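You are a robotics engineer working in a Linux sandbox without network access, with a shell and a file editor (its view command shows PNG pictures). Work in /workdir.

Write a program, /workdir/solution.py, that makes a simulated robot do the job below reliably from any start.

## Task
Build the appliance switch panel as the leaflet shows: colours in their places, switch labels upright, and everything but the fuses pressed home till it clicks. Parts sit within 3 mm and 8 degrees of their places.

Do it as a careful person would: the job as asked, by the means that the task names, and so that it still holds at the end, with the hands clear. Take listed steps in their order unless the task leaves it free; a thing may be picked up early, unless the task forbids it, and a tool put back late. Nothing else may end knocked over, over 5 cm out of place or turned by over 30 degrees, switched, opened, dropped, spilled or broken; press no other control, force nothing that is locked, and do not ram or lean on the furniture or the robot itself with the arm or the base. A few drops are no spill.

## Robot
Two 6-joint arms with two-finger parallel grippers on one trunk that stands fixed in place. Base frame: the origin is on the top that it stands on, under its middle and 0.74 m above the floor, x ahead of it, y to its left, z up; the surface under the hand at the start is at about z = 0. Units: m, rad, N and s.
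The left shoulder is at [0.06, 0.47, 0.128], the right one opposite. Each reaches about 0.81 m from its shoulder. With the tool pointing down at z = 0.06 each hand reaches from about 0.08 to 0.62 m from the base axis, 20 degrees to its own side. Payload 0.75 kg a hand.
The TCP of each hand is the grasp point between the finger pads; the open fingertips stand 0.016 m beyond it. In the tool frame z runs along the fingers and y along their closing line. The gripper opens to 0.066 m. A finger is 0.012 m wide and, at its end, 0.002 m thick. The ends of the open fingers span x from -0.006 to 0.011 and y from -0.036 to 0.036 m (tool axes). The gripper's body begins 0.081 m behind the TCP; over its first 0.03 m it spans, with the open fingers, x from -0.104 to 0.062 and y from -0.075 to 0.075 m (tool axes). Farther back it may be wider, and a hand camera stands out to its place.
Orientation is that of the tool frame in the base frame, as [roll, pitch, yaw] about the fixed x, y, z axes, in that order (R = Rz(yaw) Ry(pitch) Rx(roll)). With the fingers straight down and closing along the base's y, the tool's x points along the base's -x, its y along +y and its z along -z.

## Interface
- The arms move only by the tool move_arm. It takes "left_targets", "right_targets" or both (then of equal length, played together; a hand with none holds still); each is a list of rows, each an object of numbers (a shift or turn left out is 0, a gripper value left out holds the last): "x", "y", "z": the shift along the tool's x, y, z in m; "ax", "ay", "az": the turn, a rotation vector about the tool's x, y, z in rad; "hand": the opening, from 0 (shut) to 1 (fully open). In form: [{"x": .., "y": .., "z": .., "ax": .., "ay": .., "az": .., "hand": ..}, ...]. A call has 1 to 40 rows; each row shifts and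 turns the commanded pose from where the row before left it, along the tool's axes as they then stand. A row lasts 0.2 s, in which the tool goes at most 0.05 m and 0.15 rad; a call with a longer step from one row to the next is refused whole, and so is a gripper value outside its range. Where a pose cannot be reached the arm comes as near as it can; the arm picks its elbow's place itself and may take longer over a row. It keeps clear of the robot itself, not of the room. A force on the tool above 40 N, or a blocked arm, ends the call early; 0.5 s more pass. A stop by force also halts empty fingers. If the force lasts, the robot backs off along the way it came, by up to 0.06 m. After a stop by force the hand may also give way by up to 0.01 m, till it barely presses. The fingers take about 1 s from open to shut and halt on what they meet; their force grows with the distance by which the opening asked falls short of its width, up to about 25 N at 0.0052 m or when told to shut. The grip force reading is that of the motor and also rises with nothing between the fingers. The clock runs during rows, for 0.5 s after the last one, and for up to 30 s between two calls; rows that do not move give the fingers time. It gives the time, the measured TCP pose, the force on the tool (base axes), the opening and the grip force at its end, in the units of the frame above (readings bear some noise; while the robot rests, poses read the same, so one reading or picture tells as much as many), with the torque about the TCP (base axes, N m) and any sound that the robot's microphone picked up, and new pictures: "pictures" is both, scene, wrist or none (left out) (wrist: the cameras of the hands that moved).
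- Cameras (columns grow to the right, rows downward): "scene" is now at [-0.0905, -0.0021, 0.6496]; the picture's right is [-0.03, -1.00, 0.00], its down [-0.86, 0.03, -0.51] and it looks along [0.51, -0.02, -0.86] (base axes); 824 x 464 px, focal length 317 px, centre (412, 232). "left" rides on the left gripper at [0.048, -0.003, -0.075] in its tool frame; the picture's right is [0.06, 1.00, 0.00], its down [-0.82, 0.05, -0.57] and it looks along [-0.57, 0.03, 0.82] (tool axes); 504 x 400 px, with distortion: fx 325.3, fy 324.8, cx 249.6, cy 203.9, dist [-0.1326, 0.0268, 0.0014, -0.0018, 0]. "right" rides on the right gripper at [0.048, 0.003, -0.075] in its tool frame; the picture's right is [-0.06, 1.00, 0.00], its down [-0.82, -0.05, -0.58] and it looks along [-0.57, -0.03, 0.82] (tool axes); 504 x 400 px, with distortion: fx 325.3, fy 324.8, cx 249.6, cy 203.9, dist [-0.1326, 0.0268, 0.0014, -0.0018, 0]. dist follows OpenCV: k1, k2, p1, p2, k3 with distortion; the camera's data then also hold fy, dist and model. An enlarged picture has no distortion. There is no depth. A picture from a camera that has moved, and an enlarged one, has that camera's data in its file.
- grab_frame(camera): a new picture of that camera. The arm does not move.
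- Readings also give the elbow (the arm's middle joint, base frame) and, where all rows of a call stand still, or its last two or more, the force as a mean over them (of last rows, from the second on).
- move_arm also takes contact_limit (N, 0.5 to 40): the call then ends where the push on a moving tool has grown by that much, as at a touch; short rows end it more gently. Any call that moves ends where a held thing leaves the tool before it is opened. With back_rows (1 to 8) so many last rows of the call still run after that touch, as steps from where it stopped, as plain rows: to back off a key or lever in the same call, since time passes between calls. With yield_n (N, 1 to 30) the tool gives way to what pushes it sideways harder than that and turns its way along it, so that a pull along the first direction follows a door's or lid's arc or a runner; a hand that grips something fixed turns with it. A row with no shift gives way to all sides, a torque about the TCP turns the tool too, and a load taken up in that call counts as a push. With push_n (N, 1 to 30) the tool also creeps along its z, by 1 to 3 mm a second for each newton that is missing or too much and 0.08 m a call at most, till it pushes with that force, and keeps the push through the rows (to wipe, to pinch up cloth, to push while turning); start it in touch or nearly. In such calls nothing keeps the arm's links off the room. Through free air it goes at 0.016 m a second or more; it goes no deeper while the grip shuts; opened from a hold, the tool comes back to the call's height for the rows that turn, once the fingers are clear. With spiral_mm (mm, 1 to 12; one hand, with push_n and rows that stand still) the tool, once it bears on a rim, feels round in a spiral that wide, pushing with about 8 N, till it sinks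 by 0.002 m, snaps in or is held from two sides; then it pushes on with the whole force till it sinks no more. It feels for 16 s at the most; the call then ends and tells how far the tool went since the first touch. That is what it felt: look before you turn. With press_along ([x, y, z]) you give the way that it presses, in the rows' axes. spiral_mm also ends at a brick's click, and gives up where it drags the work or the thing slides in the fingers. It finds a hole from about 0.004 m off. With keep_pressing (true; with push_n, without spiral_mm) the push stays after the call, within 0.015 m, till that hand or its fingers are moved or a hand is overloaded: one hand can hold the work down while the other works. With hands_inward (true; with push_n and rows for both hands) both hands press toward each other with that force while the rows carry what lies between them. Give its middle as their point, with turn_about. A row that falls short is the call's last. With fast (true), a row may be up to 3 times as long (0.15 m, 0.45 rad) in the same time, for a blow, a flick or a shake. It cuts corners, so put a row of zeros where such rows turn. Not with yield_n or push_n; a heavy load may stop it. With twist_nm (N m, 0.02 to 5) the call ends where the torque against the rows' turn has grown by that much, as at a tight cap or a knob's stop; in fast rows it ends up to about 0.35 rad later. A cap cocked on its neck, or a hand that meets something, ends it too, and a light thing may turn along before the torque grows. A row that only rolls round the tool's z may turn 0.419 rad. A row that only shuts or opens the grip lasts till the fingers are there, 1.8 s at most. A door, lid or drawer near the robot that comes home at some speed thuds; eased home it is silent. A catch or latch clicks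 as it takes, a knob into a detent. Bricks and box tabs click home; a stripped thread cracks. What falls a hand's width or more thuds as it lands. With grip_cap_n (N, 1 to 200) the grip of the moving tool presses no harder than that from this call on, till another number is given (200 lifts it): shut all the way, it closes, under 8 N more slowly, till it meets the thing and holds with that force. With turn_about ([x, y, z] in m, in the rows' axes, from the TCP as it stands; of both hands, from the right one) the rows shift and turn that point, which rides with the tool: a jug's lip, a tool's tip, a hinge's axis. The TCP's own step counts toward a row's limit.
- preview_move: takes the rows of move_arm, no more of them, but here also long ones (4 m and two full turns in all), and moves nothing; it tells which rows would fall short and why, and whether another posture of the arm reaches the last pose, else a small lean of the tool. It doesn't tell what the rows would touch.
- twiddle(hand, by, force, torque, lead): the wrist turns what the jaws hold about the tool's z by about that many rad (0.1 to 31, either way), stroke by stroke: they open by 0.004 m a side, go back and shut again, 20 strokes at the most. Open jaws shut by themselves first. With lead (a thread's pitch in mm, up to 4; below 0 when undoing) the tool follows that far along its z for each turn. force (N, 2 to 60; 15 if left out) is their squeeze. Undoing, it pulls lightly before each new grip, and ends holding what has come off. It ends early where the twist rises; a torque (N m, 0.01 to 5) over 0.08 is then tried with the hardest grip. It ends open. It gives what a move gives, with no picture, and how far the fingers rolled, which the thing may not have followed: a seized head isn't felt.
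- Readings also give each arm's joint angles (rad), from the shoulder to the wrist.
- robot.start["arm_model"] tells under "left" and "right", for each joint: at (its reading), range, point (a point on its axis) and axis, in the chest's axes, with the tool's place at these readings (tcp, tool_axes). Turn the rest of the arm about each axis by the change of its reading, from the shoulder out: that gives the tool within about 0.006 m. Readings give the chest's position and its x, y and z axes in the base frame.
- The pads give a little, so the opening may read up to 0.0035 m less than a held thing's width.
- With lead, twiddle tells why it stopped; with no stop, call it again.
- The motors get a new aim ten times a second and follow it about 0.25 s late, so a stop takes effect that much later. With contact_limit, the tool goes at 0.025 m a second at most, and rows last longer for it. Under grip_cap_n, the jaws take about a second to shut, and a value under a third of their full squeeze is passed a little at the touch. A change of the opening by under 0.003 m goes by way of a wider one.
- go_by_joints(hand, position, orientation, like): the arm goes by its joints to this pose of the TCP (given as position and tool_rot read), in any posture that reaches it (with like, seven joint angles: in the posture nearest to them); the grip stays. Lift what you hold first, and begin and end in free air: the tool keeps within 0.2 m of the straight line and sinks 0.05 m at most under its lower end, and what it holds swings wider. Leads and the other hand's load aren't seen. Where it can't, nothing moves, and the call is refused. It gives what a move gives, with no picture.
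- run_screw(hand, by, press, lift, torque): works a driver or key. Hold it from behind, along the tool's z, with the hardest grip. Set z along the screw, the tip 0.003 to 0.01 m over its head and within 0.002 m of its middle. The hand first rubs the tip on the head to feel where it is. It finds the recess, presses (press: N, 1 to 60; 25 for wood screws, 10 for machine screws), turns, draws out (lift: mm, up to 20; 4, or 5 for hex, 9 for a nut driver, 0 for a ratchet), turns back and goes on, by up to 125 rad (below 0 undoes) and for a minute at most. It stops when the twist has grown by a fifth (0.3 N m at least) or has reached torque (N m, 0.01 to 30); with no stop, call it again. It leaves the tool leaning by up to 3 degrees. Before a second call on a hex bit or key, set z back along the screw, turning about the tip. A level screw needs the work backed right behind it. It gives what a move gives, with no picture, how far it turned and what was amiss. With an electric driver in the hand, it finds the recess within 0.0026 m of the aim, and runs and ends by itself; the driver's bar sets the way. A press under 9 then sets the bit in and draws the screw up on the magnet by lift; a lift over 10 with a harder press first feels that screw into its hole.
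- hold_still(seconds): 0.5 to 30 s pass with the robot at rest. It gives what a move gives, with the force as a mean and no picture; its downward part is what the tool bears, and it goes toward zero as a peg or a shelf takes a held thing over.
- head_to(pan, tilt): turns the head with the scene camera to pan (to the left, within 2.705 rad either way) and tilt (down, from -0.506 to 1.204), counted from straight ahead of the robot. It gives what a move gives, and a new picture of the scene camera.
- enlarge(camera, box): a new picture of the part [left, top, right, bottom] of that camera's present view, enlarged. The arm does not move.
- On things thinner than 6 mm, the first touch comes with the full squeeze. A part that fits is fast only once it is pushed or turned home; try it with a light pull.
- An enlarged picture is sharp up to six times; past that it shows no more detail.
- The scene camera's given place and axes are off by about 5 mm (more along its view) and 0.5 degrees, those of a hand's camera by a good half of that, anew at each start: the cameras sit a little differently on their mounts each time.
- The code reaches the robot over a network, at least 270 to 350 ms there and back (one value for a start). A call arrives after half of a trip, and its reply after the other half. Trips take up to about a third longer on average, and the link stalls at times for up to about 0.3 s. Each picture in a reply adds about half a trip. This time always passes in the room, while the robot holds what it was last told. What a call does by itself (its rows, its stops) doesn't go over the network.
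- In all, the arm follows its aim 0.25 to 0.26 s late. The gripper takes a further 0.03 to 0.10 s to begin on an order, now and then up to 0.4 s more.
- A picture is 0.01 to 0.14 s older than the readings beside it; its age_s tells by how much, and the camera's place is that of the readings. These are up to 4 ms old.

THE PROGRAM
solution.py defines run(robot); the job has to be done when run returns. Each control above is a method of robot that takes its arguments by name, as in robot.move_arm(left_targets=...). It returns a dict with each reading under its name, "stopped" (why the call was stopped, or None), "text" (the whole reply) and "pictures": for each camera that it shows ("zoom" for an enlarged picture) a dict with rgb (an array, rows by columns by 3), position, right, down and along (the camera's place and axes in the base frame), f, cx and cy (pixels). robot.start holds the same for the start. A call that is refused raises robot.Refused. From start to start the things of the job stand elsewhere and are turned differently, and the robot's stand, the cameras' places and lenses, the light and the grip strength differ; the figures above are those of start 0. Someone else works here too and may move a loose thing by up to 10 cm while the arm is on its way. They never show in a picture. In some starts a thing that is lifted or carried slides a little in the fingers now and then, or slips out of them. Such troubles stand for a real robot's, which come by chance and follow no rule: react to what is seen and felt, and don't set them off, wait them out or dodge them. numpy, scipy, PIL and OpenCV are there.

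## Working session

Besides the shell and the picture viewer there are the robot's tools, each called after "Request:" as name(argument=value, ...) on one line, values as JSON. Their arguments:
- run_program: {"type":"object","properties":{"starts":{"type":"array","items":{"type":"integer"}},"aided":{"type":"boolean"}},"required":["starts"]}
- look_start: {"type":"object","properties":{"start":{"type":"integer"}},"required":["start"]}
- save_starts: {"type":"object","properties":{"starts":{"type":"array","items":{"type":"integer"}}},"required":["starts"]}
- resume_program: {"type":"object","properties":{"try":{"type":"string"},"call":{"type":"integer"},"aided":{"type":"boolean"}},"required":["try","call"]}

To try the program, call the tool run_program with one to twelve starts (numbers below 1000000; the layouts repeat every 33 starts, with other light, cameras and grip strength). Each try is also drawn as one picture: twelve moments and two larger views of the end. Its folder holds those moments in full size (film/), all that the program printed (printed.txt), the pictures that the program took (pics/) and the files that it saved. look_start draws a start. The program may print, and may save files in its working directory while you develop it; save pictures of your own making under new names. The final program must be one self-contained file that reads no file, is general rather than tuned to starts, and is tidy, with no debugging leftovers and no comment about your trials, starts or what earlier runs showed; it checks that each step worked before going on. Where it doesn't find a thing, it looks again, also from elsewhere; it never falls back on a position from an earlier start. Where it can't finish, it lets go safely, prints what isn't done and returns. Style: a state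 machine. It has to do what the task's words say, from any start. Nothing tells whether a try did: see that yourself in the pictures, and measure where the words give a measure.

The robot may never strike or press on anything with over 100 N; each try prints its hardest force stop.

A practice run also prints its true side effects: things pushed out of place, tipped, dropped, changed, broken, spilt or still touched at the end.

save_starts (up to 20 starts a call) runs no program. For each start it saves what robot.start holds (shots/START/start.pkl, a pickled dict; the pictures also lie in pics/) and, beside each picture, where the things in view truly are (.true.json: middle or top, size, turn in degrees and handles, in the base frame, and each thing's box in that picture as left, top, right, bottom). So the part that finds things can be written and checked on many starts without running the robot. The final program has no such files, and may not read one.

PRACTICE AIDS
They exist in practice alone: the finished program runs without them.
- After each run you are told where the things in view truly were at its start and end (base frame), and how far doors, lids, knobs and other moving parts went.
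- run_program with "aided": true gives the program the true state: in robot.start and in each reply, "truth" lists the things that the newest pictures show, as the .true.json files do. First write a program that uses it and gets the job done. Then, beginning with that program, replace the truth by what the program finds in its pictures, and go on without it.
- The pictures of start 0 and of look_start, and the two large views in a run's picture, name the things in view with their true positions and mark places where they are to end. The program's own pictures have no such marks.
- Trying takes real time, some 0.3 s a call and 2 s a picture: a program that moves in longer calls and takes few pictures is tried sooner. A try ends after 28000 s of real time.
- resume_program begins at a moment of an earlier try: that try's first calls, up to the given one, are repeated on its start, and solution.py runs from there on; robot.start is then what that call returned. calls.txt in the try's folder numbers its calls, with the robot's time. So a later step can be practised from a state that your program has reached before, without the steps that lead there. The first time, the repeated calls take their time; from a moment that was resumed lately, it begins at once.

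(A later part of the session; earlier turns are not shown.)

```bash
cd /workdir; ls; wc -l src/*.py dev/*.py
```

```text
dev
pics
runs
shots
solution.py
src
src_028
start0
    80 src/a_geom.py
    45 src/b_kin.py
   369 src/c_vision.py
   158 src/d_parts.py
    99 src/e_kinds.py
   165 src/f_finder.py
   337 src/g_robot.py
   247 src/h_station.py
   192 src/i_plan.py
   516 src/j_job.py
     8 dev/a1.py
    18 dev/a2.py
    32 dev/a3.py
    19 dev/a4.py
    33 dev/a5.py
    19 dev/a6.py
    19 dev/a7.py
    10 dev/a8.py
    12 dev/a9.py
     4 dev/build.py
    16 dev/c1.py
     9 dev/c2.py
    29 dev/c3.py
    40 dev/c4.py
    31 dev/c5.py
     9 dev/cp.py
    18 dev/cp2.py
    28 dev/cp3.py
    10 dev/cp4.py
    16 dev/cp5.py
    17 dev/cp6.py
    19 dev/cp7.py
    60 dev/dims0.py
    48 dev/dims1.py
     5 dev/ed.py
    20 dev/f1.py
    22 dev/f2.py
    10 dev/f3.py
     9 dev/fing.py
    11 dev/fu.py
    23 dev/fu2.py
   112 dev/hooks.py
    10 dev/j1.py
    15 dev/j2.py
    24 dev/j3.py
   381 dev/lab.py
    68 dev/lib0.py
    37 dev/mock.py
    18 dev/mont.py
     1 dev/none.py
     8 dev/pz.py
    19 dev/pz2.py
     9 dev/red.py
     4 dev/sf.py
    33 dev/sm.py
     8 dev/st.py
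    25 dev/t1.py
    27 dev/t2.py
    25 dev/t3.py
    12 dev/tm.py
    16 dev/tr.py
   143 dev/vt.py
    83 dev/x1.py
    11 dev/x10.py
     9 dev/x11.py
    11 dev/x12.py
     9 dev/x13.py
     8 dev/x14.py
    10 dev/x15.py
    20 dev/x16.py
    10 dev/x17.py
    58 dev/x2.py
     8 dev/x3.py
    39 dev/x4.py
    35 dev/x5.py
    47 dev/x6.py
    48 dev/x7.py
   100 dev/x8.py
    25 dev/x9.py
    56 dev/xlib.py
  4414 total
```

```bash
cd /workdir; cat src/j_job.py
```

```text
# ---------------------------------------------------------------- the job

MOST_TRIES = 12
MOST_ENTRIES = 4
MOST_PRESSES = 3
MOST_MENDS = 14
PROUD = 1.3 * MM


def slot_miss(kind, slot, frame):
    """How far a part's worst corner lies beside its place in the slot, and how far above it its ends lie."""
    local = inverse(slot) @ frame
    ends = np.outer((-0.45, 0.45), (EY if kind.long else EX) * kind.size) * bool(kind.period)
    off = carry(local, ends) - ends
    return np.linalg.norm(off[:, :2], axis=1).max(), off[:, 2].max()


def gripped(tool, frame, grip):
    """A part's frame in the tool's once the fingers have shut on it and squared it up between them."""
    held, planned = inverse(tool) @ frame, inverse(grip.tool)
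    miss = gap(planned, held)
    return nudged(planned, miss * (1, 0, 1, 0, 1, 0))


class Job:
    """The state machine: each state is a method that returns the next state."""

    def __init__(self, robot):
        self.station = Station(robot)
        self.link, self.planner = self.station.link, Planner(self.station)
        self.stages, self.built, self.tries = leaflet_stages(), [], Counter()
        self.searched = 0
        self.move = self.held = self.panel = self.slot = None
        self.entries = self.presses = self.snaps = self.pops = self.doubts = 0
        self.mends, self.jarred, self.origin, self.sure = Counter(), set(), (0, 0), False

    def run(self):
        state = self.calibrate
        while state:
            state = state()

    def pending(self):
        return [step for stage in self.stages for step in stage if step not in self.built]

    def wanted(self):
        return Counter((step.kind, step.colour) for step in self.pending())

    def missing(self):
        return self.wanted() - Counter((part.kind, part.colour) for part in self.station.parts)

    def home(self):
        return self.panel @ self.slot

    def snapped(self):
        """Whether a catch has taken since the part in hand came to its slot."""
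        return self.link.heard["snap"] > self.snaps

    def due(self):
        """How many catches should hold in what is built so far."""
        return sum(step.kind is not FUSE for step in self.built) - self.doubts

    def clicked(self):
        """Whether the catch of the part in hand holds, and all the others too."""
        return self.link.catches() > self.due()

    # finding out what to do

    def calibrate(self):
        station = self.station
        for arm in station.arms:
            station.park(arm)
        if not any(station.find_housing(tilt) for tilt in (1.05, 0.95, 1.15)):
            print("The housing is nowhere to be seen.")
            return self.finish
        station.find_fixtures()
        for arm in station.arms:
            if not (station.calibrate(arm) or station.calibrate(arm)):
                print("The %s hand's camera shows too little to work by." % arm.side)
                return self.finish
        station.find_fixtures()
        return self.survey

    def survey(self):
        if not self.pending():
            return self.finish
        self.station.survey(self.wanted())
        return self.search if self.missing() and not self.searched else self.plan

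    def search(self):
        """Looks with the hands' cameras where the scene camera can't see, and failing that everywhere."""
        station = self.station
        x, y, _ = station.housing()[:3, 3]
        spots = [(x + 0.11, y + 0.05), (x + 0.11, y - 0.05)]
        if self.searched:
            spots += list(product(np.arange(0.08, 0.7, 0.14), np.arange(-0.6, 0.55, 0.16)))
        self.searched += 1
        for spot in np.column_stack([spots, np.zeros(len(spots))]):
            way = self.planner.lookout(spot) if self.missing() else None
            if way:
                view = station.travel(*way, hand=OPEN, still=1, picture=True)
                station.hand_survey(way[0], view, spot, self.wanted())
        return self.plan

    def plan(self):
        stage = next(steps for steps in ([step for step in stage if step not in self.built] for stage in self.stages) if steps)
        for step in sorted((step for step in stage if self.tries[step] < MOST_TRIES), key=lambda step: self.tries[step]):
            parts = [part for part in self.station.parts if part.kind is step.kind and part.colour in (step.colour, None)]
            moves = [move for move in (self.planner.plan(part, step) for part in parts) if move]
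            if moves:
                self.tries[step] += 1
                self.move = min(moves, key=lambda move: move.cost + 5 * (move.part.colour is None))
                return self.approach
        return self.search if self.searched < 3 else self.finish

    # taking a part

    def approach(self):
        """Hovers over the part, twice, and sees where it really stands."""
        station, move = self.station, self.move
        arm, part = move.arm, move.part
        top = carry(move.frame, part.kind.corners)[:, 2].max()
        over = top - carry(move.frame @ move.grip.tool, TIP)[2]
        if not arm.can_follow(station.route(arm, move.frame @ move.grip.tool)):
            self.planner.refuse(arm, move.frame @ move.grip.tool)
            return self.plan
        for rise, reach in ((over + 30 * MM, 18 * MM), (over + 7 * MM, 4 * MM)):
            tool = move.frame @ move.grip.tool
            goal, options = raised(arm, tool, tool[2, 3] + rise), dict(hand=move.opening, still=1, picture=True)
            view = station.travel(arm, goal, **options) if reach > 5 * MM else arm.go(goal, 0.015, **options)
            others = [(other.kind.shape, other.frame) for other in station.parts if other is not part]
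            finder = station.finder(view, [arm.jaws(), *others])
            seen = max((finder.fit(kind, part.colour, [move.frame], reach, 3 * MM, 0.7 * DEG) for kind in part.kind.alike()),
                       key=lambda fit: fit.score + 0.03 * (fit.kind is part.kind))
            if seen.score < GOOD - 0.1 or arm.short:
                self.planner.refuse(arm, tool, 2.0)
                if reach > 5 * MM:
                    station.parts.remove(part)
                return self.withdraw
            moved, move.frame = norm(seen.middle() - carry(move.frame, part.kind.centre)), seen.frame
            if moved > 8 * MM or seen.colour not in (part.colour, None) or seen.kind is not part.kind:
                part.kind, part.frame, part.colour = seen.kind, seen.frame, seen.colour or part.colour
                return self.plan
        return self.grasp

    def grasp(self):
        move = self.move
        arm, tool = move.arm, move.frame @ move.grip.tool
        arm.go(shifted(tool, EZ * 0.5 * MM), 0.008, free=False)
        for count in range(5):
            miss = carry(tool, TIP) - arm.tip()
            worst = max(norm(miss[:2]), abs(miss[2]))
            if worst < (1.4 + 0.4 * count) * MM or worst > 7 * MM or arm.short or count == 4:
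                break
            arm.creep(arm.tip(), miss * (1, 1, abs(miss[2]) > 1.4 * MM), free=False)
        if worst > 3.2 * MM or arm.short:
            self.planner.refuse(arm, tool, 3.0)
            return self.withdraw
        arm.settle()
        held = gripped(arm.tool(), move.frame, move.grip)
        arm.send([], hand=0, still=1)
        if not -3.5 * MM < arm.opening() - move.grip.width < 2 * MM:
            self.planner.refuse(arm, tool, 1.0)
            return self.withdraw
        self.held, self.entries = held, 0
        view = arm.go(raised(arm, arm.tool(), tool[2, 3] + 25 * MM), 0.01, still=1, picture=True)
        if not self.see_held(view, fresh=True):
            return self.withdraw
        return self.bring if move.step else self.set_down

    def see_held(self, view, fresh=False):
        """Tells whether the part is still in the fingers; its pose there changes only where the view clearly asks for it."""
        arm, shape = self.move.arm, self.move.part.kind.shape
        if arm.opening() < 4 * MM:
            return False
        tool = arm.tool()
        guess, axes = tool @ self.held, tool[:3, :3]
        blockers = [(*arm.jaws(), 0.8 * MM), (self.station.panel, self.station.housing(), -0.5 * MM)]
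        firm = (np.array([0.8, 0.8, 0.8]) * MM, np.array([0.7, 1.0, 1.0]) * DEG) if fresh else (0.2 * MM, 0.2 * DEG)
        best = refine([view], shape, guess, belief(*firm, axes), None, blockers, (5, 3, 2, 1.5) if fresh else (2, 1.5))
        if fresh and best.share > 0.5:
            self.held = inverse(tool) @ best.frame
        pivots = [tool @ pose(TIP * 0.8, turn(EY * angle * DEG)) @ pose(-TIP * 0.8) @ self.held for angle in range(-30, 31, 5)]
        for enough, play, swing, reach, starts, depths in ((0.9, 2, 3, 10, None, (0,)),
                                                           (0.7, 8, 20, 40, pivots, (-4 * MM, 0, 4 * MM, 8 * MM))):
            if best.share < enough:
                trust = belief(np.array([play, 1, play]) * MM, np.array([1, swing, 1.5]) * DEG, axes)
                fit = search([view], shape, guess, trust, reach, blockers, depths=depths, starts=starts, keep=len(depths))
                if fit.share > max(best.share + 0.1, 0.55):
                    best, self.held = fit, inverse(tool) @ fit.frame
        self.sure = best.share > 0.5
        return True

    def withdraw(self):
        """Opens the hand where it is and takes it straight up."""
        arm = self.move.arm
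        if arm.opening() < self.move.grip.width + 5 * MM:
            arm.send([], hand=min(self.move.grip.width + 8 * MM, OPEN), still=1)
        arm.go(raised(arm, arm.tool(), arm.tool()[2, 3] + 40 * MM), 0.012, free=False)
        self.searched = 0
        return self.audit

    def put_aside(self):
        """Gives up this grip: finds a spot on the bench from which to take the part anew."""
        move = self.move
        self.planner.refuse(move.arm, move.goal @ move.grip.tool, 2.0)
        move.goal, move.step = self.planner.aside(move, self.held), None
        if move.goal is None:
            move.goal = move.frame
        return self.set_down

    def set_down(self):
        """Stands the part on the bench, for another grip or the other hand."""
        station, move = self.station, self.move
        arm, kind = move.arm, move.part.kind
        for count, rise in enumerate((25 * MM, 10 * MM)):
            tool = shifted(move.goal, EZ * rise) @ inverse(self.held)
            if not self.can_take(tool):
                tool = pose(shifted(move.goal, EZ * rise)[:3, 3] - (move.goal @ move.grip.tool)[:3, :3] @ self.held[:3, 3],
                            (move.goal @ move.grip.tool)[:3, :3])
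            options = dict(still=1, picture=True)
            view = arm.go(tool, 0.008, **options) if count else station.travel(arm, tool, 0.03, **options)
            if not self.see_held(view):
                return self.withdraw
        for _ in range(8):
            points = carry(arm.tool() @ self.held, kind.corners)
            height = points[:, 2].min() - carry(move.goal, kind.corners)[:, 2].min()
            before = arm.tip()[2]
            arm.creep(arm.tip(), -EZ * np.clip(height + 2.5 * MM, 2.5 * MM, 6 * MM), free=False)
            if arm.short or height < 2 * MM and before - arm.tip()[2] < 0.7 * MM:
                break
        move.part.frame = shifted(move.goal, ((arm.tool() @ self.held)[:3, 3] - move.goal[:3, 3]) * (1, 1, 0))
        return self.withdraw

    def can_take(self, tool):
        """Whether the arm can hold the part at this tool frame without touching anything."""
        arm = self.move.arm
        fingers, body = hand_room(tool, arm.opening(), self.station.obstacles(self.move.part))
        return joints_for(arm, tool) is not None and fingers[0] > 0 and body[0] > 4 * MM

    # putting it in

    def see_slot(self, view, frame):
        """Sees the panel past the part, which is at this frame."""
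        panel = self.station.see_panel(self.move.arm, view, [(self.move.part.kind.shape, frame)])
        self.panel = self.station.housing() if panel is None else panel

    def measure(self, view):
        """Sees the held part and the panel; tells whether the part is still in the fingers."""
        if not self.see_held(view):
            return False
        self.see_slot(view, self.move.arm.tool() @ self.held)
        return True

    def over_slot(self, rise):
        """The tool frame that holds the part this far above home."""
        return shifted(self.home(), EZ * rise) @ inverse(self.held)

    def offset(self):
        """The step from home to where the readings put the held part."""
        return gap(self.home(), self.move.arm.tool() @ self.held)

    def bring(self):
        station, move = self.station, self.move
        self.panel = station.housing()
        self.slot = inverse(self.panel) @ shifted(move.goal, -EZ * OVER_HOME)
        for _ in range(2):
            if not self.can_take(self.over_slot(move.part.kind.loose)):
                break
            view = station.travel(move.arm, self.over_slot(move.part.kind.entry + 22 * MM), 0.03, still=1, picture=True)
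            if not self.measure(view):
                return self.withdraw
            if self.sure and norm(self.offset()[:2]) < 25 * MM:
                return self.align
        return self.put_aside

    def align(self):
        """Holds the part square over its slot, till a look shows that it has stayed put in the fingers."""
        arm, kind = self.move.arm, self.move.part.kind
        arm.rebase()
        for rise in (10, 8, 7):
            if not self.sure or not self.can_take(self.over_slot(kind.loose)):
                break
            if not self.measure(arm.go(self.over_slot(kind.entry + rise * MM), 0.006, still=1, picture=True)):
                return self.withdraw
            off = self.offset()
            if norm(off[:2]) < 4 * MM and norm(off[3:5]) < 1.3 * DEG and self.sure and not arm.short:
                self.snaps = self.link.heard["snap"]
                return self.insert
        return self.put_aside

    def insert(self):
        """Lowers the part in short steps with a light push; where it hangs, it is rubbed round the rim."""
        arm, kind = self.move.arm, self.move.part.kind
        stalls = 0
        for _ in range(30):
            off, point = self.offset(), (arm.tool() @ self.held)[:3, 3]
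            inside = off[2] < kind.mouth - 3 * MM
            if off[2] < kind.loose or stalls > (1 if inside else 5) or arm.short or self.clicked():
                break
            stride = kind.stride if off[2] < kind.entry + 5 * MM else 4.0
            drop = max(stride * MM, (0.6 * stride + 0.5 * stalls) * arm.give(point))
            drop = min(drop, off[2] - kind.loose + (2.5 + 0.7 * stalls) * MM)
            back = -off * (not inside)
            arm.creep(point, np.r_[back[:2], -drop], back[5] * (kind.period > 0), (0.5 + 0.5 * stalls) * MM * (stalls > 0),
                      free=off[2] - drop > kind.entry + 3 * MM, still=1)
            stalls = stalls + 1 if off[2] - self.offset()[2] < 0.3 * stride * MM else 0
        if not self.measure(arm.send([], still=1, picture=True)):
            return self.inspect
        beside, above = slot_miss(kind, self.home(), arm.tool() @ self.held)
        if beside < 3 * MM and above < kind.mouth - 1.5 * MM or self.clicked():
            return self.release
        self.entries += 1
        arm.creep(arm.tip(), EZ * (kind.entry + 14 * MM - self.offset()[2]), free=False)
        return self.align if self.entries < MOST_ENTRIES else self.put_aside

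    def covered(self, step):
        return any(other.kind in COVERS and other.x == step.x for other in self.built)

    def ledge(self):
        """Where the part in its slot is pressed, and with what opening; a yoke with parts in it, at its end."""
        arm, step = self.move.arm, self.move.step
        height, opening = np.array(step.kind.ledges[-1 if self.covered(step) else 0]) * MM
        end = math.copysign(66 * MM, arm.shoulder[1]) * (step.kind in YOKES and step in self.built)
        return carry(self.home(), EZ * height) + end * self.panel[:3, 1], opening

    def release(self):
        """Lets go of the part in its fit, and brings the fingertips over its ledge."""
        arm, kind = self.move.arm, self.move.part.kind
        (spot, opening), self.presses = self.ledge(), 0
        if opening > self.move.grip.width:
            arm.send([], hand=opening, still=1)
            return self.press
        arm.send([], hand=self.move.grip.width + 6 * MM, still=1)
        if kind in (FUSE, CAP):
            return self.inspect
        tool = arm.tool()
        ledge = press_frame(spot, tool[:3, :3])
        arm.go(shifted(tool, EZ * (ledge[2, 3] + 13 * MM - tool[2, 3])), 0.006, free=False)
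        arm.go(shifted(ledge, EZ * 11 * MM), 0.01, hand=opening, still=4)
        return self.press

    def hover(self):
        """Brings the fingertips from above to just over the ledge; a cap tips easily, so it is met as upright as may be."""
        move, kind = self.move, self.move.step.kind
        way = self.planner.upright(*self.ledge()) if kind is CAP else None
        if way:
            move.arm, rot = way
            lookout = press_frame(self.ledge()[0] + EZ * 23 * MM, rot)
            self.see_slot(self.station.travel(move.arm, lookout, hand=OPEN, still=1, picture=True), self.home())
        arm, (spot, opening) = move.arm, self.ledge()
        ledge, top = press_frame(spot, arm.tool()[:3, :3]), carry(self.home(), EZ * kind.size[2])[2]
        straddles = kind in (SWITCH, BARREL)
        arm.go(shifted(ledge, EZ * (top + 12 * MM - spot[2])), 0.008, hand=opening + 6 * MM * straddles, still=4)
        if straddles:
            arm.go(shifted(ledge, EZ * min(7 * MM, top - spot[2] - 1 * MM)), 0.006, free=False)
            arm.send([], hand=opening, still=1)
        return self.press

    def touch_down(self, spot, done):
        """Lowers the fingertips till they rest on the spot; a part that hangs higher is rubbed into its fit."""
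        arm, rubs = self.move.arm, 0
        for _ in range(24):
            height, force = arm.tip()[2] - spot[2], arm.support()
            touching = force > (4.5 if height > 0.6 * MM else 2.5)
            if done() or touching and (height < 3 * MM or rubs == 4):
                break
            if touching:
                rubs += 1
                arm.creep(arm.tip(), -EZ * 1 * MM, 0.0, (0.5 + 0.5 * rubs) * MM, free=False, still=2)
            else:
                arm.send([arm.wound(-EZ * (2 if height > 2 * MM else 1))], still=2)

    def push_home(self, spot, catches, most, rate):
        """Bears down on the spot, ever harder, till so many catches hold, the part drops home or the push is most newtons.

        A few newtons sideways free a catch, so the fingertips are kept from drifting and the push is eased off slowly."""
        arm, link = self.move.arm, self.link
        push, sideways = 3.0, np.zeros(3)

        def done():
            return link.catches() >= catches or link.heard["pop"] > self.pops or arm.short or arm.tip()[2] < spot[2] - 4 * MM

        self.touch_down(spot, done)
        joints, touch = arm.joints(), arm.tip()
        while push < most and not done():
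            tip, held = arm.tip(), link.catches()
            push, sideways = push + rate, np.clip(sideways + np.clip((touch - tip) * (1, 1, 0) / MM, -1, 1), -2, 2)
            arm.send([arm.bearing(joints, sideways - push * EZ)], still=2)
            if link.catches() > held and tip[2] - arm.tip()[2] > 0.5 * MM:
                break
            if touch[2] - arm.tip()[2] > 1.5 * MM:
                joints, touch = arm.joints(), arm.tip()
        if not arm.short:
            arm.send([arm.bearing(arm.joints(), -force * EZ) for force in np.arange(push, -3, -0.6 * rate)], still=2)

    def press(self):
        """Presses the part home. Through a loose part, the push also closes the catches under it."""
        arm, step = self.move.arm, self.move.step
        spot, fresh = self.ledge()[0] + EZ * PROUD, step not in self.built
        most, rate, rest = (14, 0.8, 18) if step.kind is CAP else (9, 1.5, 0)
        arm.go(press_frame(spot + EZ * 3 * MM, arm.tool()[:3, :3]), 0.004, free=False, still=1)
        arm.relax(rest)
        self.pops = self.link.heard["pop"]
        self.push_home(spot, self.due() + fresh, 4 if step.kind is FUSE else most + 2.5 * self.presses, rate)
        arm.go(shifted(arm.tool(), EZ * 6 * MM), 0.003, free=False)
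        if step.kind in (SWITCH, BARREL):
            arm.send([], hand=arm.opening() + 4 * MM)
        self.presses += 1
        if fresh:
            return self.inspect
        self.clear_off()
        return self.audit

    def clear_off(self):
        """Takes the hand up from the part in its slot and opens it; gives the view from there."""
        arm = self.move.arm
        top = carry(self.home(), EZ * self.move.step.kind.size[2])[2]
        arm.go(raised(arm, arm.tool(), arm.tool()[2, 3] + max(top + 14 * MM - arm.tip()[2], 10 * MM)), 0.008, free=False)
        arm.rebase()
        return arm.send([], hand=OPEN, picture=True)

    def inspect(self):
        """Looks whether the part is home."""
        station, arm, step = self.station, self.move.arm, self.move.step
        kind, view = step.kind, self.clear_off()
        self.see_slot(view, self.home())
        home = self.home()
        blockers = [(*arm.jaws(), 0.8 * MM), (station.panel, self.panel, -0.5 * MM)]
        fit = search([view], kind.shape, home, belief((1 * MM, 1 * MM, 4 * MM), 2 * DEG), 10, blockers)
        beside, above = slot_miss(kind, home, fit.frame)
        there = fit.share > 0.5 and beside < 2.5 * MM and above < 2.5 * MM
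        spent, took = self.presses >= MOST_PRESSES, self.clicked() or self.presses > 0 and self.snapped()
        if there and (kind is FUSE or took or spent) or took and spent:
            self.built.append(step)
            station.parts.remove(self.move.part)
            station.panel = panel_shape(self.built)
            return self.audit
        return self.hover if not spent and (fit.share > 0.5 or took or kind is CAP and not self.presses) else self.withdraw

    # making good what has come loose

    def remedies(self):
        """The ways to close a catch that has let go, the likelier the cheaper: cost, part, and whether to loosen it first.

        A catch takes only under a push on its own part, so a hidden one is reached through the loosened part over it."""
        x, y = self.origin
        capped = [step.place for step in self.built if step.kind is CAP]
        for step in self.built:
            other_row, at_end = 4 * (step.x != x), abs(step.y) > 30
            near = 0 if step.place in self.jarred else 2 + other_row + abs(step.y - y) / 45
            if step.kind is CAP:
                yield min(near, 1.2 + other_row + 3 * at_end + 2 * (len(capped) < 4)), step, True
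            elif step.kind in (SWITCH, BARREL) and step.place not in capped:
                yield near, step, False
                if self.covered(step):
                    yield 0.8 + other_row + 2 * at_end, step, True
            elif step.kind.long and (step.kind in COVERS or not self.covered(step)):
                yield min(near, 0.5 if step.kind in YOKES else 1.5) + other_row, step, False

    def audit(self):
        """Every pop must have been made good by a snap; else the parts that may be loose are gone over."""
        step = self.move.step
        if step:
            self.origin = self.origin if self.mends else step.place
            self.jarred = self.jarred | {step.place} if self.link.heard["pop"] > self.pops else self.jarred - {step.place}
        self.pops = self.link.heard["pop"]
        while self.link.catches() < self.due() and sum(self.mends.values()) < MOST_MENDS:
            _, step, loosen = min(self.remedies(), key=lambda way: way[0] + 1.1 * self.mends[way[1:]])
            self.mends[step, loosen] += 1
            move = self.planner.revisit(step, self.built)
            if move:
                self.move, self.panel, self.presses = move, self.station.housing(), 0
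                self.slot = inverse(self.panel) @ shifted(move.goal, -EZ * OVER_HOME)
                tool = move.goal @ move.grip.tool
                view = self.station.travel(move.arm, shifted(tool, EZ * (self.panel[2, 3] + 68 * MM - tool[2, 3])), 0.03,
                                           hand=move.opening, still=1, picture=True)
                self.see_slot(view, self.home())
                return self.loosen if loosen else self.hover
        self.doubts += self.due() - self.link.catches()
        self.mends, self.jarred = Counter(), set()
        return self.survey

    def loosen(self):
        """Grips a part of the panel and nudges it to and fro till its catch lets go, and that of a barrel under a cap."""
        arm, move, link = self.move.arm, self.move, self.link
        catches, force = (link.catches() - 2, 1.5) if move.step.kind is CAP else (link.catches() - 1, 3.0)
        tool = shifted(self.home(), EZ * 2.5 * MM) @ move.grip.tool
        arm.go(shifted(tool, EZ * 14 * MM), 0.008, still=1)
        arm.go(tool, 0.005, free=False)
        arm.settle()
        arm.send([], hand=0, still=2)
        across, rest = unit(tool[:3, 1] * (1, 1, 0)), arm.aim
        for way in (across, -across):
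            for _ in range(6):
                if link.catches() > catches and not arm.short:
                    arm.send([arm.wound(way * force)], still=1)
            arm.send([rest], still=1)
        if move.step.kind is CAP:
            arm.creep(arm.tip(), EZ * 4.5 * MM, free=False, still=2)
        arm.send([], hand=move.opening, still=1)
        self.clear_off()
        return self.hover

    def finish(self):
        for arm in self.station.arms:
            self.station.park(arm)
        for step in self.pending():
            print("Not done: the %s." % step)
        if self.doubts > 0:
            print("Not done: %d of the catches didn't click home." % self.doubts)
        elif not self.pending():
            print("The panel is built.")


def run(robot):
    Job(robot).run()
```

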